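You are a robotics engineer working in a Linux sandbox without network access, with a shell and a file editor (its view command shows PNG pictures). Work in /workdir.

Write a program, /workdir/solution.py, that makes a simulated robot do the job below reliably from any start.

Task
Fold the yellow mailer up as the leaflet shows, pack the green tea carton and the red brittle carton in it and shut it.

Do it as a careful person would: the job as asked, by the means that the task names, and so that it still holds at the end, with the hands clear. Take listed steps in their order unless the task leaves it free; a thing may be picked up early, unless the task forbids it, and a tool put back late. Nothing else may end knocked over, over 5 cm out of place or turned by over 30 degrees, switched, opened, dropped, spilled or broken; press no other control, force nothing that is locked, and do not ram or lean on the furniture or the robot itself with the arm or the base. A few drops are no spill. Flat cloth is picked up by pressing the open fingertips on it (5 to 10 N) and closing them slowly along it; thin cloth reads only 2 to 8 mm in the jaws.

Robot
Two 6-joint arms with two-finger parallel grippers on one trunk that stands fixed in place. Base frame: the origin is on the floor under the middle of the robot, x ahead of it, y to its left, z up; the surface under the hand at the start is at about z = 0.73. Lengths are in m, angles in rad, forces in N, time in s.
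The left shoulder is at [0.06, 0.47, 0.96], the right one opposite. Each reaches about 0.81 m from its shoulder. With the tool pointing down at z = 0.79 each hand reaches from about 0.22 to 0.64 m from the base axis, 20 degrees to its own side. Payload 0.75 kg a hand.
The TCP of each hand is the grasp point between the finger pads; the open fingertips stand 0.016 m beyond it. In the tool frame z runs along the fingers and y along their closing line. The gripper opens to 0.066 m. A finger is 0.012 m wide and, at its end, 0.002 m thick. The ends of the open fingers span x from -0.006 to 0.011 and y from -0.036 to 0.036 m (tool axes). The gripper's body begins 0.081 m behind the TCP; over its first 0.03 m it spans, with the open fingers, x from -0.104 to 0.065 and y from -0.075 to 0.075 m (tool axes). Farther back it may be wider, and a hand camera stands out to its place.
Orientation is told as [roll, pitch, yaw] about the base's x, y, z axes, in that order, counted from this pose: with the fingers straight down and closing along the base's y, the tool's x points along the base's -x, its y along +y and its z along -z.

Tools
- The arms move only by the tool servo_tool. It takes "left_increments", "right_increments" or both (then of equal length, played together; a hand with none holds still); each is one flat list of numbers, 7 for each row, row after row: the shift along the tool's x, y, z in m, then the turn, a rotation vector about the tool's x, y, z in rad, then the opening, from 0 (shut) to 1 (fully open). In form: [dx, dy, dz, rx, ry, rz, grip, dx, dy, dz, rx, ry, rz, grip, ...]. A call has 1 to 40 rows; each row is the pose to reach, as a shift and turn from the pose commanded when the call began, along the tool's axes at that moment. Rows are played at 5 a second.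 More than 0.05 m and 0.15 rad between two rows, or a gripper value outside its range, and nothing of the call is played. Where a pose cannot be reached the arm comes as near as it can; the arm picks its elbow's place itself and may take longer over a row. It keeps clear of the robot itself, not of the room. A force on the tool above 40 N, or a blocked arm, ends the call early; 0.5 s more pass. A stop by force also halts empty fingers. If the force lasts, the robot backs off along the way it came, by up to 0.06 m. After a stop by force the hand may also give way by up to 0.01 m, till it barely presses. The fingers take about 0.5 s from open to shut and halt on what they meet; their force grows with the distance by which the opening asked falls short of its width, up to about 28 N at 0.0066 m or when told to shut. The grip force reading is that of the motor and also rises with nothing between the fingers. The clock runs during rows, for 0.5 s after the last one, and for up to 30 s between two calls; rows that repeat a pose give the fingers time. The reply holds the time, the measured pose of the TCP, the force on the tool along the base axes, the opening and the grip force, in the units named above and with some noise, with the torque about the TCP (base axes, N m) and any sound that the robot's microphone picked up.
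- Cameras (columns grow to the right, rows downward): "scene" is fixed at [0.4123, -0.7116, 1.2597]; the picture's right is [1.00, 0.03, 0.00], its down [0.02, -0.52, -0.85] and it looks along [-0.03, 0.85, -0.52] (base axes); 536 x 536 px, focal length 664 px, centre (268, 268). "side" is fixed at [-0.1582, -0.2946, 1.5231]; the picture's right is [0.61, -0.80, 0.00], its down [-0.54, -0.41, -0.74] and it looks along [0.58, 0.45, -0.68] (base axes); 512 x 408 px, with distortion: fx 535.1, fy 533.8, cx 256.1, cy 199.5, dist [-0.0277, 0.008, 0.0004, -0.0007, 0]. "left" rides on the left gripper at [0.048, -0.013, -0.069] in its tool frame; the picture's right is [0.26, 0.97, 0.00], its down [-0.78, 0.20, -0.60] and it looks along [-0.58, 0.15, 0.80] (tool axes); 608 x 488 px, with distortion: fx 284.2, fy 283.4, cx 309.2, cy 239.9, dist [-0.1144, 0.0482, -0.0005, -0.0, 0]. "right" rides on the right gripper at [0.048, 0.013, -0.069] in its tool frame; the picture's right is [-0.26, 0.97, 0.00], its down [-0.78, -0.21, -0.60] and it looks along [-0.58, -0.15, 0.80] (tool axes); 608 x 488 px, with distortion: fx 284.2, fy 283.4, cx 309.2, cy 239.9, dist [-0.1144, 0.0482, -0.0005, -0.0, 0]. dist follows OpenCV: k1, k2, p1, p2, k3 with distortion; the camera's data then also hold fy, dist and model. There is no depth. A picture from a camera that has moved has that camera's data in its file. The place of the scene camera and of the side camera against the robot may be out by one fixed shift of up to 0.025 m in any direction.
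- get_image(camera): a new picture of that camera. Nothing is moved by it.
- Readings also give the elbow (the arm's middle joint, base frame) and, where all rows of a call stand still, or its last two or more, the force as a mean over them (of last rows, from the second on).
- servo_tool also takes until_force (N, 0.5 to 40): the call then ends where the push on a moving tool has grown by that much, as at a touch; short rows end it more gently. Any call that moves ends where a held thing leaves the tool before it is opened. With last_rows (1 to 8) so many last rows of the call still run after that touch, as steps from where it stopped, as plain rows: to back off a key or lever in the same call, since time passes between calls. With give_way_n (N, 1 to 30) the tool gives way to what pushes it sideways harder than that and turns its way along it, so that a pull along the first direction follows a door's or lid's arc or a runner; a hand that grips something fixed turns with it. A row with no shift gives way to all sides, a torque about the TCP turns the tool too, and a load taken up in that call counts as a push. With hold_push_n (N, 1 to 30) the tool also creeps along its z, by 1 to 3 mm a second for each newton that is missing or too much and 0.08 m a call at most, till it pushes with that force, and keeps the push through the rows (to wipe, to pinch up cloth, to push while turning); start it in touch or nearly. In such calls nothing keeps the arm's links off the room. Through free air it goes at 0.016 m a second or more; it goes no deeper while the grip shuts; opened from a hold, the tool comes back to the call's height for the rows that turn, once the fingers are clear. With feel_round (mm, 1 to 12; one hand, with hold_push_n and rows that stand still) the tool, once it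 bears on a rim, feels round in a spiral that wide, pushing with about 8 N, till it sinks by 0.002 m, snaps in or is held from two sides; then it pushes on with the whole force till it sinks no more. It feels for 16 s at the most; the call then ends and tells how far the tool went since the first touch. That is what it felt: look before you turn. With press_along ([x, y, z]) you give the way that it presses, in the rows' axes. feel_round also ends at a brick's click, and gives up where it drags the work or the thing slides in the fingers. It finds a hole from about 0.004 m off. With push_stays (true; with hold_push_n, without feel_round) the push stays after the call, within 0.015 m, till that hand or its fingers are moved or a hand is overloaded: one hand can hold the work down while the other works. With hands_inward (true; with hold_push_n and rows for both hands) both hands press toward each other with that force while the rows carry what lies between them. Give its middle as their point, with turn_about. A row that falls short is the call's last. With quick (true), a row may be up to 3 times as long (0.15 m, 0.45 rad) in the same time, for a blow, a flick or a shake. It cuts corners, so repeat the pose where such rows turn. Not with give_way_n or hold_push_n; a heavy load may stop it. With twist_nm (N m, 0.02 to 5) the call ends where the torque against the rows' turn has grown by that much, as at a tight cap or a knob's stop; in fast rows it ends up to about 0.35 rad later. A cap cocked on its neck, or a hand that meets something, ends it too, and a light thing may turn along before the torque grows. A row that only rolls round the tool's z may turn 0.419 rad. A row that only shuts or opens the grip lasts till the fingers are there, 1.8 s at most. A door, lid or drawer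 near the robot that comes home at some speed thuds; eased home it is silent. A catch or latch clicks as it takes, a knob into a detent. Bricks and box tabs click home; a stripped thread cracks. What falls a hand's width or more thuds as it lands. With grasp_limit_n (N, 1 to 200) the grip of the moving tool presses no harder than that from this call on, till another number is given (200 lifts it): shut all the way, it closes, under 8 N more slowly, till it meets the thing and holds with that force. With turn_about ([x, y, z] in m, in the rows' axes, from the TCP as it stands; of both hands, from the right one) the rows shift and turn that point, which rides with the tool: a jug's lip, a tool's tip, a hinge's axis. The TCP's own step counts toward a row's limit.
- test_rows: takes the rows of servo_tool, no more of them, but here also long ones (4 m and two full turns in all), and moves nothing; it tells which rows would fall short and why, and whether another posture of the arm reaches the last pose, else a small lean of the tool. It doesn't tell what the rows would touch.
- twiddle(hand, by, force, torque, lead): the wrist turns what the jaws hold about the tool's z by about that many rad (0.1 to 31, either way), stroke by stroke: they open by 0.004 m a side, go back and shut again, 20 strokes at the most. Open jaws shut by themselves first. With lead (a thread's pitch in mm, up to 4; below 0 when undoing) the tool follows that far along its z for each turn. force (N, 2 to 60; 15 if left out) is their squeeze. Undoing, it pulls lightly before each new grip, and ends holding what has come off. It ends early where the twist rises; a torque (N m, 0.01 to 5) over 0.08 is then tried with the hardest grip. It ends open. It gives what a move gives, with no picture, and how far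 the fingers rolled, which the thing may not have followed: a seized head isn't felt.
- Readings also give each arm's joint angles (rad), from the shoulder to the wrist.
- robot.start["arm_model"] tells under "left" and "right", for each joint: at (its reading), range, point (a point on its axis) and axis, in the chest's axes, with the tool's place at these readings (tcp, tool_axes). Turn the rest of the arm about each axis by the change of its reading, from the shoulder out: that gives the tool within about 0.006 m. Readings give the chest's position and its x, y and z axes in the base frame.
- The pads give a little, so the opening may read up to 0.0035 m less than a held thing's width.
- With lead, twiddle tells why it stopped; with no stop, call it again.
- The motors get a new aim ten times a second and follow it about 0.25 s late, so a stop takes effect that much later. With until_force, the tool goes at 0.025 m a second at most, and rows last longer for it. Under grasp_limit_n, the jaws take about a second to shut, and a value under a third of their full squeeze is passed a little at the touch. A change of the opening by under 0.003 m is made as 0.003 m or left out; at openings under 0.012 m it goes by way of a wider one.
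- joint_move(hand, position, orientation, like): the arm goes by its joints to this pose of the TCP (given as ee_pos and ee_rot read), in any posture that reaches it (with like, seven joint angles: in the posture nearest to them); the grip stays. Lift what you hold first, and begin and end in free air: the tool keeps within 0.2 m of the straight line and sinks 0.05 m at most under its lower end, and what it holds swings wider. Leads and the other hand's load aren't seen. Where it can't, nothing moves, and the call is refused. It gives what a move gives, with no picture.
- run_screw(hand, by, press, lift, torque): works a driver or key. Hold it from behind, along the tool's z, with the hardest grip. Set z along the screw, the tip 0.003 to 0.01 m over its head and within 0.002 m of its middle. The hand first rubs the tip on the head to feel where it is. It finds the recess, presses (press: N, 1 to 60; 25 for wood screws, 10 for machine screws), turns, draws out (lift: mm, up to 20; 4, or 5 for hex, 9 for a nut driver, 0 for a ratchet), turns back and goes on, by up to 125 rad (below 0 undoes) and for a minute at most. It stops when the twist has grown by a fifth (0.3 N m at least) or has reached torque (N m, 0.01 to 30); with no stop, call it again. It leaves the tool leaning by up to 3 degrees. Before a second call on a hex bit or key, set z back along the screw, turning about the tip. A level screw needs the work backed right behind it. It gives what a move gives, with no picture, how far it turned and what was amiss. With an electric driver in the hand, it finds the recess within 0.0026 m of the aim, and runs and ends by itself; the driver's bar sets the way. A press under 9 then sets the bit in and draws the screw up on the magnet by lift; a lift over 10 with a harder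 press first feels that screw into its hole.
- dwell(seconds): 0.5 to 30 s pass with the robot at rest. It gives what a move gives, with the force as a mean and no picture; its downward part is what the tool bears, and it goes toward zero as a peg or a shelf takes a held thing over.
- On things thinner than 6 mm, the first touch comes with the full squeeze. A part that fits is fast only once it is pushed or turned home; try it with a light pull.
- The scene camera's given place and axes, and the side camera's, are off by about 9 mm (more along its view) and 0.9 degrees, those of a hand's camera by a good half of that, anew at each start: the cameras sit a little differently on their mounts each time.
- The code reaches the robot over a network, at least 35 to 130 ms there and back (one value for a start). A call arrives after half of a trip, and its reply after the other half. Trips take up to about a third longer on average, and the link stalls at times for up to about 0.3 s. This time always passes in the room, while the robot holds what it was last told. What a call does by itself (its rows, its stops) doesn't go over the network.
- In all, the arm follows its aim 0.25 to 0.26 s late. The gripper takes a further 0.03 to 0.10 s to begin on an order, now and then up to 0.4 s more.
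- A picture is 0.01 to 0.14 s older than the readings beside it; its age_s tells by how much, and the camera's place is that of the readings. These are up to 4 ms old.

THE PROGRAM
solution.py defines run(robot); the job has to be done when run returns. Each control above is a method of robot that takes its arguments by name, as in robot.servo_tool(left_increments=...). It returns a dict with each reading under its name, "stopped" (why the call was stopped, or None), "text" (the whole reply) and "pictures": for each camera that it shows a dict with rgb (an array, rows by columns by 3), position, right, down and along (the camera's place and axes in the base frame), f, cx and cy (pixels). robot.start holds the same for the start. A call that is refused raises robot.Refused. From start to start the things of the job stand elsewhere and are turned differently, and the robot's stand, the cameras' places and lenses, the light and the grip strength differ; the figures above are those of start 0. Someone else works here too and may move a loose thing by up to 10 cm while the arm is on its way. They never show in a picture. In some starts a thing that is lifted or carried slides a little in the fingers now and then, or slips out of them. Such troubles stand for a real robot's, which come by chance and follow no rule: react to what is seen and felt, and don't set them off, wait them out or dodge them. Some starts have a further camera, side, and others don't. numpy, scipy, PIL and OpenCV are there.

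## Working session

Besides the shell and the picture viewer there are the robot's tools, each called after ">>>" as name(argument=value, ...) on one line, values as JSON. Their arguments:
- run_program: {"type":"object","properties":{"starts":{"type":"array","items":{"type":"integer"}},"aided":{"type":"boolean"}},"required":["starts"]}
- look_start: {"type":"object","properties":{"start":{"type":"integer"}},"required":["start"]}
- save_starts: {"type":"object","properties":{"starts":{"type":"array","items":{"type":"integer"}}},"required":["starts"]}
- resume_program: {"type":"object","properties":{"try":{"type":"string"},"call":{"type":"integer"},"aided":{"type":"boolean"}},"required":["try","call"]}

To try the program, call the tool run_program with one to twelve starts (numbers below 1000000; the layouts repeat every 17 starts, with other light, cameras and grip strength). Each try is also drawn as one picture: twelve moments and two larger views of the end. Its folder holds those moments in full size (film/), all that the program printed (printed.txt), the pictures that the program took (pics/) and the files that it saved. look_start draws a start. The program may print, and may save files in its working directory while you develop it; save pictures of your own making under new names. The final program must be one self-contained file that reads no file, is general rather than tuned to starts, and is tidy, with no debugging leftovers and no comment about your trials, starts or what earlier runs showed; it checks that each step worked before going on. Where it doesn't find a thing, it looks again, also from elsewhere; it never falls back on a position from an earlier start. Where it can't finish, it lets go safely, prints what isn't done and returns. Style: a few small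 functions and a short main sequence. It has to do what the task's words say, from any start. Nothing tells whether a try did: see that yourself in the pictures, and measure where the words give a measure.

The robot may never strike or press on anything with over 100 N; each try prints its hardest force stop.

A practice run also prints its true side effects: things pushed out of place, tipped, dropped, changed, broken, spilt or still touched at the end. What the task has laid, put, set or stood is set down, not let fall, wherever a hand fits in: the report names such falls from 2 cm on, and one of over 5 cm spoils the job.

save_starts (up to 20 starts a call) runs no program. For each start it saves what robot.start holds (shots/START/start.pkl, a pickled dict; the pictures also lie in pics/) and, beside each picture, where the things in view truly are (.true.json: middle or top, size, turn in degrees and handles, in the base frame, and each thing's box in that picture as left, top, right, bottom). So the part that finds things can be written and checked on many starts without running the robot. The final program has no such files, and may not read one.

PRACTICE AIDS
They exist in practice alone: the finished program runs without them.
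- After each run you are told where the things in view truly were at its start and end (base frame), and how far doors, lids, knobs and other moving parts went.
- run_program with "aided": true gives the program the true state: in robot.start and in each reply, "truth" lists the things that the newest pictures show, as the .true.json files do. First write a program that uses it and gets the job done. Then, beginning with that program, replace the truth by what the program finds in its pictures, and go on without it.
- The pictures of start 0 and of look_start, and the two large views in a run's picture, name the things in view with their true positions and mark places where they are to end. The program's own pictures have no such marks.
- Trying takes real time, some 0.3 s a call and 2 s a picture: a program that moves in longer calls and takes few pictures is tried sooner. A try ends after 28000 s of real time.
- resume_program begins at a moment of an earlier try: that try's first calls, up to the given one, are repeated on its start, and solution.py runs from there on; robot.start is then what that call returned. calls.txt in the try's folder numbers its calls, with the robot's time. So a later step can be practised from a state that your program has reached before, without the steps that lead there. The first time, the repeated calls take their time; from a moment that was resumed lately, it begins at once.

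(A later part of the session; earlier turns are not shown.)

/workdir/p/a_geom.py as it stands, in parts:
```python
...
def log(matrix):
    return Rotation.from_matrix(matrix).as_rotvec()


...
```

View /workdir/runs/048_start18/film.png

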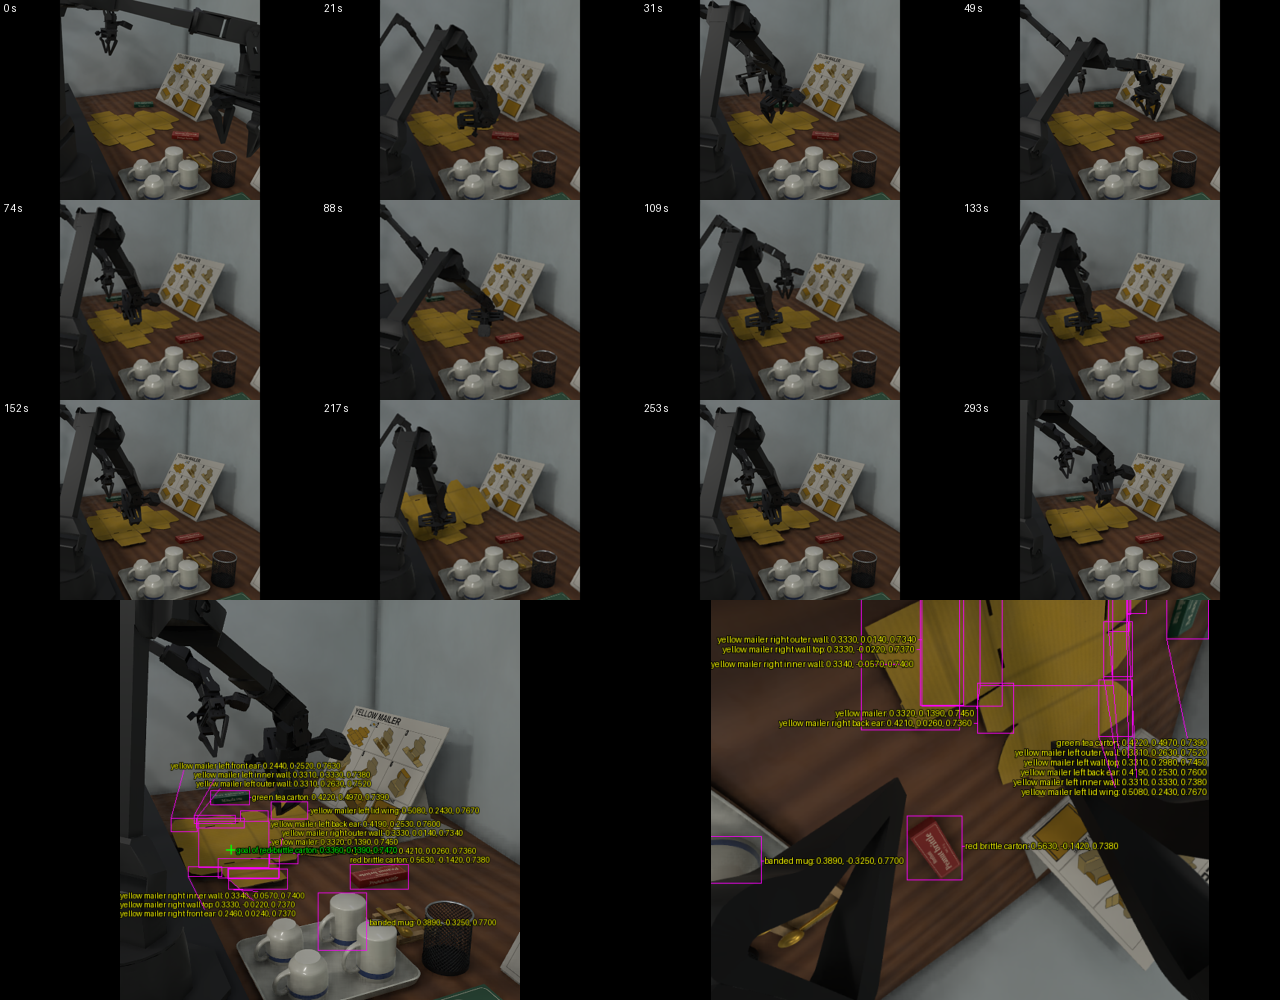

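```bash
cd /workdir && cat > lg <<'E'
#!/bin/bash
# lg run [from-step]
awk -v a="${2:-0}" -v b="${3:-99}" '/^## /{on=($2>=a && $2<=b)} on' runs/$1/log.txt | grep -v '^STATE\|misfit' | sed -E 's/ (L|R)(FE|BE|WT|IW) -?[0-9]+\((8[0-9]|9[0-9])\)//g; s/; the commanded pose is now the measured one//' | cut -c1-200
E
chmod +x lg; grep misfit runs/048_start18/log.txt | tail -1; ls runs/048_start18/pics | sed -n 75,125p | tr '\n' ' '; ./lg 048_start22 3
```

```text
     misfit [0.4 0.6 0.6 1.2 0.5 0.5 0.7 0.7 0.5 0.7 0.6 0.7]
054_scene.json 054_scene.png 055_side.json 055_side.png 057_left.json 057_left.png 065_left.json 065_left.png 066_scene.json 066_scene.png 067_side.json 067_side.png 071_left.json 071_left.png 072_right.json 072_right.png 073_scene.json 073_scene.png 074_side.json 074_side.png 078_left.json 078_left.png 079_right.json 079_right.png 080_scene.json 080_scene.png 081_side.json 081_side.png 085_left.json 085_left.png 086_right.json 086_right.png 087_scene.json 087_scene.png 088_side.json 088_side.png 092_left.json 092_left.png 093_right.json 093_right.png 094_scene.json 094_scene.png 095_side.json 095_side.png 104_left.json 104_left.png 105_right.json 105_right.png 106_scene.json 106_scene.png 107_side.json ## 3 lift the lid
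49   SEE 254 0.82 302,125,-6 moved -8,5,-6 vs 0,2,0 
55   SEE 274 0.87 307,122,-2 moved -3,2,-2 vs 0,2,0 
56 t68 hold err -1,1,3 w0 F -2,-6,25 | 307,121 -2 | 
61   SEE 142 0.77 308,123,-2 moved 1,1,0 vs 1,2,0 
62 t76 pried err -8,-7,-8 w66 F 4,-2,-4 | 307,121 -2 | LLW 9.6
67   SEE 159 0.80 308,123,-2 moved 0,0,0 vs 1,2,0 LLW 9
69 t88 hold err 2,0,4 w0 F -3,-8,28 | 307,122 -2 | 
71 t102 swung err 6,3,3 w66 F 4,0,-6 | 308,122 -3 | BW 100 lid 4.8 LLW 12
76   SEE 112 0.72 309,124,-2 moved 0,1,0 vs 1,2,1 BW 50 lid 1(5)
## 4 raise the front wall
83   SEE 256 0.82 381,123,0 moved -7,3,0 vs 1,3,1 BW 46(50)
86 t137 tilted err 1,2,-3 w2 F -6,1,0 | 366,124 0 tilt 42 | FW 42 BW 51 lid -2.6 LLW -24 ROW 2.5
93   SEE 206 0.74 377,121,0 moved -4,-2,1 vs 0,1,0 BW 42
94 t155 hold err 0,3,4 w0 F 1,-1,23 | 377,120 0 | FW 12 BW 43 LLW? -2.7
96 t168 over err -4,-1,2 w66 F -10,6,11 | 379,120 -1 | FW 154 LFE -53 RFE -53 ROW 0.0
101   SEE 148 0.71 379,122,0 moved 2,1,-1 vs 0,2,1 LFE -26 RFE -25
## 5 raise the back wall
103 t176 hold err 0,2,4 w66 F -3,-4,24 | 379,121 -1 | FW 89 LFE -26 RFE -26
106 t195 over err 14,4,10 w0 F 7,-1,4 | 378,121 -1 | BW 140 LBE -8.3 RBE -8.3
111   SEE 168 0.69 379,123,0 moved 0,1,0 vs 1,2,1 BW 79(140)
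## 6 fold the left side
113 t209 pinch err -6,0,0 w2 F -3,-6,5 | 374,121 -1 | BW 78 LBE -0.9 RBE -0.9
116 t221 ear over err 1,1,0 w0 F -4,2,4 | 374,121 0 | BW 70 lid 0.5 LBE 161
119 t236 ear over err 3,4,-2 w0 F 4,1,-4 | 382,116 -3 | LFE 152 LBE 93
124   SEE 146 0.59 382,117,-3 moved 3,-6,-2 vs 0,1,0 BW 70
126 t247 lifted err 1,0,1 w66 F -3,1,4 | 379,75 -3 tilt 6 | LFE 88 ROW 2.3 RWT 2.1
127 t249 down err 1,0,1 w66 F -4,2,3 | 381,113 -3 | LOW 8.3 LWT 4.1 LIW 3.6
128 t257 up err 4,6,0 w66 F -5,7,4 | 381,113 -3 | LOW 90 LWT 23 LIW 11
133   SEE 135 0.58 381,115,-3 moved -1,-3,0 vs 0,2,0 LFE 89
138   SEE 216 0.66 383,115,-3 moved 2,0,0 vs 2,2,0 
139 t272 back held err -3,2,2 w2 F 6,6,5 | 380,112 -3 | BW 87 LOW? 47 LWT 9.2 LIW 1.4
TEXT 141 ['stopped in row 14 (left hand): the held thing left the tool']
143 t288 squeeze err -1,-3,1 w8 F -1,0,-4 | 378,112 -3 | LBE 90 LOW 90 LWT 70 LIW 110
145 t291 slid err 0,-2,2 w9 F 2,-3,-3 | 379,112 -3 | 
146 t293 squeeze err 0,-2,2 w9 F 2,-2,-2 | 378,112 -3 | 
148 t296 slid err 0,-2,2 w9 F 2,-1,-2 | 378,112 -3 | 
149 t298 squeeze err 0,-2,2 w9 F -1,1,-1 | 377,112 -3 | 
151 t301 slid err 1,-2,2 w9 F 2,-1,-4 | 378,113 -3 | 
152 t303 squeeze err 1,-2,2 w9 F 0,2,0 | 378,112 -3 | 
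154 t307 slid err 2,-2,2 w9 F 2,-2,1 | 379,112 -3 | 
155 t308 squeeze err 1,-2,2 w8 F 0,0,0 | 378,112 -3 | 
157 t312 slid err 1,-2,2 w9 F 3,-2,0 | 378,112 -3 | 
158 t313 squeeze err 0,-3,2 w9 F -1,0,0 | 378,112 -3 | ROW 0.3
160 t317 slid err 0,-2,1 w9 F -1,1,1 | 378,112 -3 | LWT 72 LIW 108
161 t319 out err -1,0,1 w27 F 0,0,-5 | 378,112 -3 | 
Trouble: the left tabs have not clicked home.
161 t319 TROUBLE  | 378,112 -3 | 
173   SEE 275 0.77 368,110,-11 moved -15,-5,-8 vs 2,2,0 LOW 90 LWT 89(74) LIW 92(105)
174 t342 pinch err 1,-2,0 w2 F 0,0,3 | 370,107 -11 | BW 83 LIW 105
180   SEE 220 0.74 381,117,-1 moved 4,-3,-1 vs 1,2,0 BW 82 LOW 82(90) LWT 89(74) LIW 90(105)
181 t354 back held err -1,2,3 w2 F 7,6,6 | 380,116 -1 | BW 87 LWT 74
184 t367 squeeze err 0,-1,1 w8 F 0,-1,-1 | 380,115 -1 | LWT 77
186 t370 slid err 1,-1,1 w9 F 1,0,-4 | 380,116 -1 | 
187 t372 squeeze err 0,-1,1 w8 F -1,2,1 | 380,115 -1 | 
189 t375 slid err 1,-1,2 w9 F 3,-3,-1 | 381,116 -2 | 
190 t377 squeeze err 1,-1,2 w8 F 0,1,-1 | 380,115 -1 | LIW 103
192 t380 slid err 1,-1,2 w9 F 0,-2,0 | 380,115 -1 | 
193 t382 squeeze err 1,-1,2 w9 F 2,-1,-1 | 380,115 -1 | LWT 79
195 t385 slid err 1,-1,2 w8 F 2,-1,-1 | 380,115 -1 | 
196 t387 squeeze err 1,-2,2 w8 F 0,0,1 | 379,115 -1 | 
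198 t390 slid err 2,-2,3 w9 F 1,2,0 | 380,115 -1 | 
199 t392 squeeze err 1,-2,3 w8 F 2,0,0 | 379,115 -1 | 
201 t395 slid err 2,-2,3 w9 F 0,1,0 | 380,115 -1 | 
202 t397 out err -1,-1,0 w26 F 0,0,-6 | 379,115 -1 | LIW 100
Trouble: the left tabs have not clicked home.
202 t397 TROUBLE  | 379,115 -1 | 
214   SEE 260 0.77 373,116,-6 moved -8,-1,-5 vs 1,2,0 LOW 90 LWT 89(79) LIW 92(100)
215 t420 pinch err -1,-1,1 w2 F 2,2,4 | 373,115 -6 | BW 83
221   SEE 212 0.75 376,121,0 moved -1,1,0 vs 2,2,0 BW 83 LOW 82(90) LWT 89(79) LIW 91(100)
222 t431 back held err -2,1,3 w2 F 5,6,6 | 375,120 0 | BW 88
225 t444 squeeze err 0,-1,2 w8 F 0,2,-1 | 374,119 0 | 
227 t447 slid err 2,0,2 w9 F 1,-1,0 | 375,119 -1 | 
228 t449 squeeze err 1,-1,2 w8 F 1,0,0 | 374,119 0 | 
230 t452 slid err 2,-1,2 w9 F 2,-1,-4 | 375,119 -1 | 
231 t454 squeeze err 2,-1,2 w8 F 1,0,0 | 374,119 0 | 
233 t457 slid err 2,-1,2 w9 F 3,-2,0 | 375,119 -1 | 
234 t459 squeeze err 0,-1,3 w8 F 0,-1,-2 | 374,118 0 | 
236 t462 slid err 2,-1,3 w9 F 1,-1,0 | 374,119 0 | 
237 t464 squeeze err 1,-1,2 w8 F -2,3,0 | 374,119 0 | 
239 t467 slid err 2,-1,2 w9 F 2,-2,1 | 374,119 -1 | 
TEXT 240 ['heard: click, click']
240 t469 squeeze err 1,-2,3 w8 F 0,0,0 | 374,118 0 | 
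242 t472 slid err 2,-2,2 w9 F 0,1,-1 | 374,119 0 | 
243 t474 out err -2,0,1 w26 F 1,0,-6 | 374,119 0 | 
245 t486 seated err -1,0,0 w0 F 0,0,-5 | 373,120 0 | LWT 87 LIW 93
250   SEE 222 0.74 374,122,0 moved -2,1,0 vs 1,2,0
## 7 fold the right side
251 t497 pinch err -1,0,0 w2 F -2,2,5 | 373,119 0 | 
254 t509 ear over err -3,0,1 w0 F -3,-6,6 | 373,119 0 | RBE 156
257 t524 ear over err 6,-2,3 w0 F -3,-5,4 | 377,123 2 | RFE 151 RBE 90
262   SEE 139 0.61 378,125,2 moved 4,3,2 vs 1,2,0
264 t534 lifted err -1,-1,4 w66 F -4,-6,5 | 375,162 2 tilt 6 | RFE 88
265 t537 down err 0,0,3 w66 F -5,-5,3 | 377,124 2 | ROW 9.0 RWT 4.7 RIW 4.2
266 t545 up err 6,-6,2 w66 F -5,-11,3 | 377,124 2 | RFE 90 ROW 90 RWT 23 RIW 12
271   SEE 94 0.56 377,126,2 moved 0,0,0 vs 0,2,0
274 t563 squeeze err 6,2,11 w8 F -4,-9,4 | 378,125 3 | RWT 70 RIW 110
TEXT 276 ['heard: click, click']
276 t567 slid err 6,1,10 w9 F -1,1,9 | 378,125 3 | RWT 81 RIW 100
277 t569 out err 0,-4,-5 w26 F 0,0,-4 | 378,125 3 | 
279 t581 seated err -1,-2,-4 w0 F 0,0,-4 | 378,123 3 | RWT 89 RIW 90
284   SEE 160 0.69 379,124,3 moved 1,-2,1 vs 1,1,0 LOW 83(90)
## 8 fetch the red carton
292 t596 gripped err -3,0,0 w41 F -6,-6,2 | 378,123 3 | 
     red 558,-133,730 -1 true 557,-136,738 180 tilt 0
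294 t601 set err 0,0,2 w41 F 2,1,2 | 378,123 3 | 
     red 335,-115,730 90 true 332,-113,738 -89 tilt 0
## 9 pack the green carton
296 t609 pinch err -3,1,-1 w2 F 0,2,3 | 376,123 3 | 
302   SEE 148 0.69 356,64,0 moved 1,4,0 vs 1,2,0 LOW 90
313 t630 gripped err -2,-6,0 w43 F -1,2,3 | 355,62 0 | 
     gre 241,525,730 -11 true 239,518,739 168 tilt 0
315 t638 set err 1,-1,1 w43 F -5,6,6 | 357,61 0 tilt 1 | lid -6.7
     gre 349,64,733 -90 true 353,63,742 90 tilt 0
     in box ('1,-2,3', 91)
324   SEE 165 0.70 356,64,0 moved 0,1,0 vs 1,1,0
## 10 pack the red carton
331 t654 gripped err 1,0,3 w42 F 0,0,4 | 355,63 0 | lid? -1.4
     red 334,-112,730 90 true 333,-113,738 -90 tilt 0
333 t660 set err 0,-1,2 w42 F -2,0,8 | 361,61 2 | 
     red 349,64,752 90 true 350,61,760 -90 tilt 0
     in box ('-7,-1,22', 90)
342   SEE 187 0.73 362,61,2 moved 7,-3,2 vs 0,1,0
## 11 fold the tuck flap
343 t672 pinch err -2,2,-1 w2 F 0,1,3 | 361,60 2 | 
349   SEE 214 0.75 364,27,0 moved 0,1,0 vs 0,2,0
351 t685 pinched err -3,-3,-1 w2 F -4,3,3 | 364,26 0 | 
352 t690 twist err -3,-2,1 w2 F -4,1,6 | 366,26 0 | BW 90 lid 1.0 TF 114 LLW -8.1
353 t696 tuck free err -2,-1,0 w40 F 5,-3,-4 | 365,27 0 | TF 61
358   SEE 151 0.77 365,28,0 moved 1,1,0 vs 0,1,0 TF 63 LLW -5
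## 12 tuck the wings in
359 t710 pinched err -3,1,-3 w2 F 2,0,2 | 363,27 0 | LLW -5.6 RLW 2.1
360 t715 twist err -3,1,-2 w2 F -3,6,0 | 364,26 1 | LLW 66 RLW 68
361 t718 cocked err 0,8,-3 w5 F -4,8,1 | 369,25 2 | TF 57 LLW 85 RLW 89
361 t718 cocked err 3,-6,3 w5 F -3,-9,1 | 369,25 2 | 
362 t722 low err 5,5,1 w6 F -2,7,5 | 375,26 2 tilt 2 | LLW 88
363 t725 wings free err 1,0,2 w20 F 2,-5,-6 | 371,27 3 | LLW 68 RLW 50
368   SEE 131 0.77 372,29,3 moved 7,2,3 vs 1,2,0 lid 16(1) TF 56 LLW 65 RLW 50
Trouble: the wings are not inside.
368 t726 TROUBLE  | 371,27 3 | LLW 66
380   SEE 300 0.80 372,28,3 moved 1,-1,0 vs 1,1,0 LLW 58
381 t756 pinched err 0,0,1 w2 F -2,1,1 | 374,25 2 | lid 16 LLW 58
382 t759 twist err -1,0,1 w2 F -2,5,1 | 371,26 2 | lid 8.5 LLW 69 RLW 66
383 t761 cocked err 2,5,1 w5 F -3,7,2 | 378,27 2 | LLW 89 RLW 86
383 t761 cocked err 3,-7,2 w5 F -5,-10,1 | 378,27 2 | 
384 t766 low err 6,5,0 w5 F 0,6,4 | 384,27 2 tilt 2 | lid 44 RLW 88
385 t768 wings free err 2,3,1 w20 F 2,-3,-5 | 380,27 3 | lid 21 LLW 80 RLW 80
390   SEE 156 0.79 381,29,4 moved 9,1,1 vs 1,2,1 lid 21 LLW 79 RLW 79
Trouble: the wings are not inside.
390 t770 TROUBLE  | 380,27 3 | 
402   SEE 359 0.82 382,28,4 moved 1,-1,0 vs 2,1,1
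403 t798 pinched err 1,0,0 w3 F -2,3,1 | 380,27 4 tilt 1 | 
404 t801 twist err -5,-1,0 w2 F 3,-8,-4 | 372,26 4 | lid 6.4 LLW 67 RLW 67
405 t804 cocked err 2,6,-2 w5 F -4,9,1 | 379,28 3 | lid 8.6 TF 54 LLW 88 RLW 86
405 t804 cocked err 1,-6,3 w5 F -3,-8,2 | 379,28 3 | 
406 t808 low err 6,6,0 w6 F -1,8,4 | 386,28 4 tilt 1 | lid 44 RLW 88
407 t810 wings free err 2,0,1 w20 F 3,-4,-5 | 384,26 4 | LLW 71 RLW 50
412   SEE 117 0.75 384,28,5 moved 3,0,1 vs 0,2,1 lid 17(44) LLW 69 RLW 50
Trouble: the wings are not inside.
412 t812 TROUBLE  | 384,26 4 | 
424   SEE 315 0.78 385,28,5 moved 1,-1,0 vs 1,2,1 LLW 59
425 t840 pinched err 0,1,0 w2 F -4,4,0 | 386,25 4 | lid 16 LLW 58
426 t843 twist err -2,0,0 w2 F -3,6,0 | 384,25 4 | lid 8.4 LLW 68 RLW 67
427 t846 cocked err 1,6,-1 w5 F -5,10,1 | 389,26 4 | LLW 87 RLW 87
427 t846 cocked err 1,-7,1 w5 F -4,-9,0 | 389,26 4 | 
428 t850 low err 4,5,1 w5 F -2,7,4 | 397,27 5 tilt 3 | lid 43
429 t853 wings free err 1,1,-1 w20 F 3,-4,-6 | 394,26 6 | LLW 80 RLW 80
434   SEE 158 0.79 395,29,6 moved 10,2,1 vs 1,3,0 lid 20(43) LLW 80 RLW 79
Trouble: the wings are not inside.
434 t854 TROUBLE  | 394,26 6 | 
NOT DONE tuck the wings in
```

```bash
cd /workdir && ./lg 048_start29 1 | grep -v 'squeeze\|ear over\|lifted\|down err' | cut -c1-150
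```

```text
## 1 put the red carton aside
34 t38 gripped err 3,2,1 w42 F -1,0,3 | 421,152 33 | 
     red 390,-173,730 -117 true 380,-187,738 63 tilt 0
36 t44 set err 1,2,1 w42 F -9,-5,5 | 421,152 33 | 
     red 560,-135,730 0 true 565,-143,738 -180 tilt 0
## 2 put the green carton aside
## 3 lift the lid
53   SEE 209 0.85 349,120,7 moved 19,0,7 vs -1,6,1 
59   SEE 227 0.88 333,121,2 moved 3,1,2 vs -2,5,1 
60 t74 hold err -1,2,4 w0 F -8,-8,26 | 335,116 1 | 
65   SEE 123 0.74 335,122,3 moved 1,2,0 vs 0,6,2 
66 t82 pried err -10,-8,-9 w66 F 2,-1,-4 | 335,116 1 | LLW 4.4
71   SEE 129 0.74 336,123,3 moved 1,0,0 vs 1,7,2 LLW 3
76   SEE 121 0.74 335,122,3 moved -1,0,0 vs 0,6,2 
77 t93 pried err -4,3,-10 w66 F 3,3,-4 | 335,116 2 | LLW 44
82   SEE 128 0.74 336,122,3 moved 1,0,0 vs 1,6,2 LLW 18
84 t106 hold err 3,1,6 w0 F -3,-9,29 | 335,117 1 | LLW 18
86 t120 swung err 12,7,2 w66 F 5,5,-5 | 338,117 0 tilt 1 | BW 88 lid 5.8 LLW 97
91   SEE 86 0.59 339,124,0 moved 4,1,-3 vs 0,7,1 BW 39 lid 0(6) LLW 55
## 4 raise the front wall
98   SEE 249 0.85 379,120,-1 moved -9,0,-1 vs -3,6,1 
104   SEE 255 0.86 387,121,-1 moved -1,1,-1 vs -1,6,1 
107 t163 tilted err 2,2,-2 w2 F -4,3,0 | 374,117 -2 tilt 43 | FW 43 BW 44 lid -3.1 LLW -24 ROW 2.1
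114   SEE 141 0.72 383,116,0 moved -4,-6,1 vs 0,7,1 
115 t182 hold err 0,3,6 w0 F -4,-4,26 | 384,109 -1 | FW 12 BW 38 LLW? 0.5
117 t195 over err -4,0,2 w66 F -11,8,14 | 385,109 -1 | FW 152 LFE -46 RFE -46 ROW 0.2
122   SEE 151 0.69 385,116,0 moved 3,1,0 vs 0,7,1 LFE -21 RFE -21
## 5 raise the back wall
124 t204 hold err -1,2,5 w66 F -5,-9,29 | 384,110 -1 | FW 88 LFE -21 RFE -21
127 t223 over err 13,2,10 w0 F 7,0,3 | 384,110 -1 | BW 140 LBE -7.2 LLW 6.0 RBE -7.2
132   SEE 179 0.68 383,116,1 moved -2,0,0 vs -1,6,2 BW 79(140) LLW 2(6)
## 6 fold the left side
134 t237 pinch err -3,0,1 w2 F 0,-1,4 | 380,111 -1 | BW 78 LBE -1.0 RBE -1.0
145   SEE 148 0.65 384,114,-1 moved 1,-2,-2 vs 0,6,1 BW 71
149 t285 up err 3,5,1 w66 F -5,6,4 | 384,109 -2 | LOW 90 LWT 26 LIW 12
154   SEE 127 0.63 383,114,-1 moved -1,0,0 vs -1,5,1 LWT 7(11)
159   SEE 166 0.65 384,115,-1 moved 1,1,0 vs 0,5,1 
160 t301 back held err -4,2,1 w2 F 7,7,6 | 380,108 -2 | FW 88 BW 88 LOW? 48 LWT 11 LIW 1.4
TEXT 165 ['heard: click, click']
165 t319 slid err 4,-1,4 w10 F 0,-1,-3 | 378,108 -2 | LWT 80 LIW 100
166 t321 out err 2,3,-1 w26 F -1,2,-5 | 378,108 -2 | 
168 t333 seated err 0,2,1 w0 F 0,0,-5 | 378,109 -2 | LWT 88 LIW 92
173   SEE 211 0.74 377,117,-1 moved -7,2,1 vs -1,8,1
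## 7 fold the right side
174 t345 pinch err 1,2,-1 w2 F 0,-1,1 | 378,109 -2 | ROW? 0.2
185   SEE 110 0.55 377,117,-1 moved 0,1,0 vs -1,7,1
189 t394 up err 4,-2,3 w66 F -4,-8,3 | 378,111 -3 | ROW 90 RWT 29 RIW 12
194   SEE 86 0.52 377,117,-1 moved 0,0,0 vs -1,6,2 RFE 91 ROW 49(90) RWT 8(12)
TEXT 199 ['heard: click, click']
199 t416 slid err 1,0,-6 w10 F 1,3,0 | 378,109 -3 | RWT 81 RIW 99
200 t419 out err -1,0,-3 w26 F 1,0,-5 | 378,109 -3 tilt 1 | FW 90
202 t431 seated err -2,1,-2 w0 F 0,1,-5 | 377,109 -3 | BW 89 RWT 90 RIW 89
207   SEE 178 0.73 376,115,-2 moved -1,-3,-1 vs -1,6,1
## 8 fetch the red carton
215 t447 gripped err -4,3,-3 w41 F -9,-7,3 | 377,109 -3 | 
     red 569,-132,730 1 true 566,-140,739 180 tilt 0
217 t452 set err -4,-1,-1 w41 F -2,-3,2 | 377,109 -3 | 
     red 335,-115,730 90 true 327,-114,738 -91 tilt 0
## 9 pack the green carton
219 t460 pinch err -1,3,-1 w2 F -3,2,4 | 375,108 -4 | 
225   SEE 177 0.73 357,61,-1 moved 2,1,-1 vs 1,6,1
234 t479 gripped err 0,-3,1 w43 F -2,1,5 | 356,55 -2 | 
     gre 364,464,730 -1 true 372,455,739 -2 tilt 0
236 t488 set err 5,0,4 w43 F 0,-1,7 | 358,55 -2 tilt 2 | BW 87 lid -5.8
     gre 350,61,733 -91 true 358,58,742 -93 tilt 0
     in box ('5,-4,3', 89)
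245   SEE 177 0.72 360,63,-1 moved 4,2,-1 vs 0,6,1
## 10 pack the red carton
252 t505 gripped err -2,2,1 w42 F -2,-2,3 | 360,57 -2 | BW? 89 lid? -1.4
     red 329,-112,730 87 true 323,-114,739 -93 tilt 0
254 t511 set err -3,0,2 w42 F -8,-11,7 | 363,56 -1 | 
     red 353,63,752 89 true 349,56,760 -91 tilt 0
     in box ('-10,-9,22', 92)
263   SEE 183 0.71 364,60,0 moved 3,-3,2 vs 0,6,1
## 11 fold the tuck flap
264 t524 pinch err 2,3,-2 w2 F 2,0,4 | 365,54 -1 | 
270   SEE 192 0.71 365,27,0 moved 1,1,0 vs 1,5,1
272 t538 pinched err 0,0,-1 w2 F -5,4,2 | 365,22 -2 | 
273 t543 twist err 0,0,-1 w2 F -5,1,5 | 369,22 -3 | lid 0.8 TF 114 LLW -3.9
274 t549 tuck free err 2,1,1 w40 F 6,-3,-6 | 368,22 -2 | TF 60
279   SEE 165 0.75 370,27,-1 moved 5,0,-1 vs 2,5,1 lid 3(0) TF 60 LLW -2
## 12 tuck the wings in
280 t562 pinched err -1,1,-1 w2 F 1,0,6 | 368,22 -2 | 
281 t567 twist err 1,3,-1 w2 F -4,6,3 | 369,24 -4 | LLW 68 RLW 66
282 t570 cocked err 4,9,0 w5 F -3,10,2 | 373,24 -3 | TF 56 LLW 88 RLW 86
282 t570 cocked err 2,-5,2 w5 F -2,-7,2 | 373,24 -3 | 
283 t574 low err 8,8,1 w5 F 0,8,4 | 379,24 -3 | RLW 88
284 t577 wings free err 3,5,2 w20 F 2,-5,-6 | 376,24 -2 | LLW 79 RLW 79
289   SEE 139 0.78 377,31,-1 moved 7,4,0 vs 1,7,1 BW 92 lid 19 TF 56 LLW 79 RLW 78
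Trouble: the wings are not inside.
289 t578 TROUBLE  | 376,24 -2 | lid 19
301   SEE 216 0.72 377,29,-1 moved 0,-2,0 vs 1,5,1
302 t609 pinched err 5,3,1 w3 F -1,0,1 | 373,30 0 tilt 2 | BW? 91
303 t612 twist err -3,2,-3 w2 F 0,-2,-6 | 363,27 0 tilt 1 | lid 6.1 LLW 64 RLW 70
304 t614 cocked err 4,12,-2 w6 F -2,9,0 | 371,30 0 tilt 2 | lid 8.5 LLW 83 RLW 87
304 t614 cocked err 1,-3,2 w4 F -4,-10,2 | 371,30 0 tilt 2 | 
305 t619 low err 9,9,1 w8 F 0,8,5 | 376,29 0 tilt 1 | lid 44 TF 54 LLW 88
306 t621 wings free err 3,4,1 w21 F 2,-5,-6 | 373,28 1 | lid 24 LLW 83 RLW 82
311   SEE 137 0.79 375,36,2 moved -1,6,3 vs 2,8,1 lid 24 LLW 82 RLW 82
## 13 tuck the flap in
313 t636 backed err 0,3,-5 w0 F 11,-4,-8 | 373,28 1 | 
314 t642 bent err 11,-3,15 w47 F 2,3,3 | 353,27 1 | lid 15 TF 131 LLW 45 RLW 51
315 t644 in err 12,-7,2 w41 F 2,1,7 | 333,24 0 | lid 23 LWT 94 LIW 86 LLW 42 RWT 95 RIW 85 RLW 49
316 t646 in err 18,-6,11 w44 F 3,0,12 | 334,24 2 | LLW 39 RLW 46
322   SEE 94 0.61 328,33,10 moved -48,-2,8 vs 4,5,2 lid 23 TF 76 LLW 80(38) RLW 81(45)
Trouble: the tuck flap is not inside.
322 t650 TROUBLE  | 324,28 8 | TF 76
334   SEE 192 0.75 325,33,10 moved -2,0,0 vs 1,5,2 LLW 37 RLW 45
335 t680 backed err 1,3,0 w0 F 0,0,3 | 324,28 8 | TF 72
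336 t684 bent err 15,-3,14 w46 F 5,7,3 | 320,26 8 | TF 129 LLW 36 RLW 43
TEXT 337 ['stopped in row 8 (right hand): the held thing left the tool']
338 t688 in err 12,-5,8 w41 F 3,4,7 | 293,21 8 tilt 1 | lid 26 TF 134 LLW 31 RLW 36
339 t690 in err 12,-6,10 w42 F -1,-6,12 | 284,19 9 | TF 129
345   SEE 99 0.70 282,23,16 moved -43,-10,7 vs 4,4,1 lid 23 TF 79 LLW 37(33) RLW 40
Trouble: the tuck flap is not inside.
345 t694 TROUBLE  | 278,19 15 | lid 23 TF 78 RLW 40
357   SEE 142 0.76 279,24,17 moved -3,0,0 vs 1,5,2 LLW 33
```

```bash
cd /workdir && ls runs/048_start29/pics/*.png | tail -60 | xargs -n1 basename | tr '\n' ' '; sed -n 305,324p runs/048_start29/calls.txt | tr '\n' ';'; ls runs/048_start29/film; cat runs/048_start29/pics/$(ls runs/048_start29/pics | grep json | tail -1) | head -c 600; cat mont.py
```

```text
243_right.png 253_left.png 254_right.png 255_scene.png 256_side.png 257_left.png 258_scene.png 259_side.png 261_left.png 263_left.png 270_left.png 274_left.png 275_right.png 276_scene.png 277_side.png 278_right.png 279_scene.png 280_side.png 282_right.png 289_right.png 292_left.png 293_right.png 294_scene.png 295_side.png 299_left.png 300_right.png 301_scene.png 302_side.png 308_left.png 309_right.png 310_scene.png 311_side.png 318_right.png 319_left.png 320_scene.png 321_side.png 330_left.png 331_right.png 332_scene.png 333_side.png 340_right.png 341_left.png 342_scene.png 343_side.png 351_right.png 352_left.png 353_scene.png 354_side.png 363_left.png 364_right.png 365_scene.png 366_side.png 374_right.png 375_left.png 376_scene.png 377_side.png 386_left.png 387_right.png 388_scene.png 389_side.png 305 619.0 s servo_tool;306 621.3 s servo_tool;307 622.8 s servo_tool;308 622.9 s get_image;309 623.1 s get_image;310 623.3 s get_image;311 623.4 s get_image;312 634.4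 s servo_tool;313 635.8 s servo_tool;314 641.6 s servo_tool;315 644.1 s servo_tool;316 645.9 s servo_tool;317 647.3 s servo_tool;318 649.8 s servo_tool;319 649.9 s get_image;320 650.1 s get_image;321 650.3 s get_image;322 650.5 s get_image;323 654.7 s servo_tool;324 655.9 s servo_tool;00_0s.png
01_29s.png
02_82s.png
03_123s.png
04_191s.png
05_333s.png
06_376s.png
07_463s.png
08_497s.png
09_552s.png
10_695s.png
11_718s.png
{"position": [-0.3012, -0.8395, 2.0391], "right": [0.8414, -0.5404, 0.0], "down": [-0.3822, -0.595, -0.707], "along": [0.3821, 0.5949, -0.7072], "f": 543.0, "cx": 256.1, "cy": 199.5, "fy": 541.7, "dist": [-0.0277, 0.008, 0.0004, -0.0007, 0], "model": "radial", "age_s": 0.093}import sys, cv2, numpy as np
def mont(ims, cols, scale=1.0, labels=None):
    h=max(i.shape[0] for i in ims); w=max(i.shape[1] for i in ims)
    rows=(len(ims)+cols-1)//cols
    M=np.zeros((rows*h,cols*w,3),np.uint8)
    for k,i in enumerate(ims):
        i=i.copy()
        if labels: cv2.putText(i,str(labels[k]),(5,25),0,0.7,(0,255,255),2)
        M[k//cols*h:k//cols*h+i.shape[0],k%cols*w:k%cols*w+i.shape[1]]=i
    if scale!=1: M=cv2.resize(M,None,fx=scale,fy=scale,interpolation=cv2.INTER_AREA if scale<1 else cv2.INTER_CUBIC)
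    return M
if __name__=='__main__':
    out,cols,scale=sys.argv[1],int(sys.argv[2]),float(sys.argv[3])
    fs=sys.argv[4:]
    cv2.imwrite(out,mont([cv2.imread(f) for f in fs],cols,scale,['/'.join(f.split('/')[-3:])[-28:] for f in fs]))
```

```bash
cd /workdir && P=runs/048_start29/pics; python3 mont.py v/a.png 3 0.75 $P/340_right.png $P/341_left.png $P/342_scene.png $P/351_right.png $P/352_left.png $P/353_scene.png
```

```text
(no output)
```

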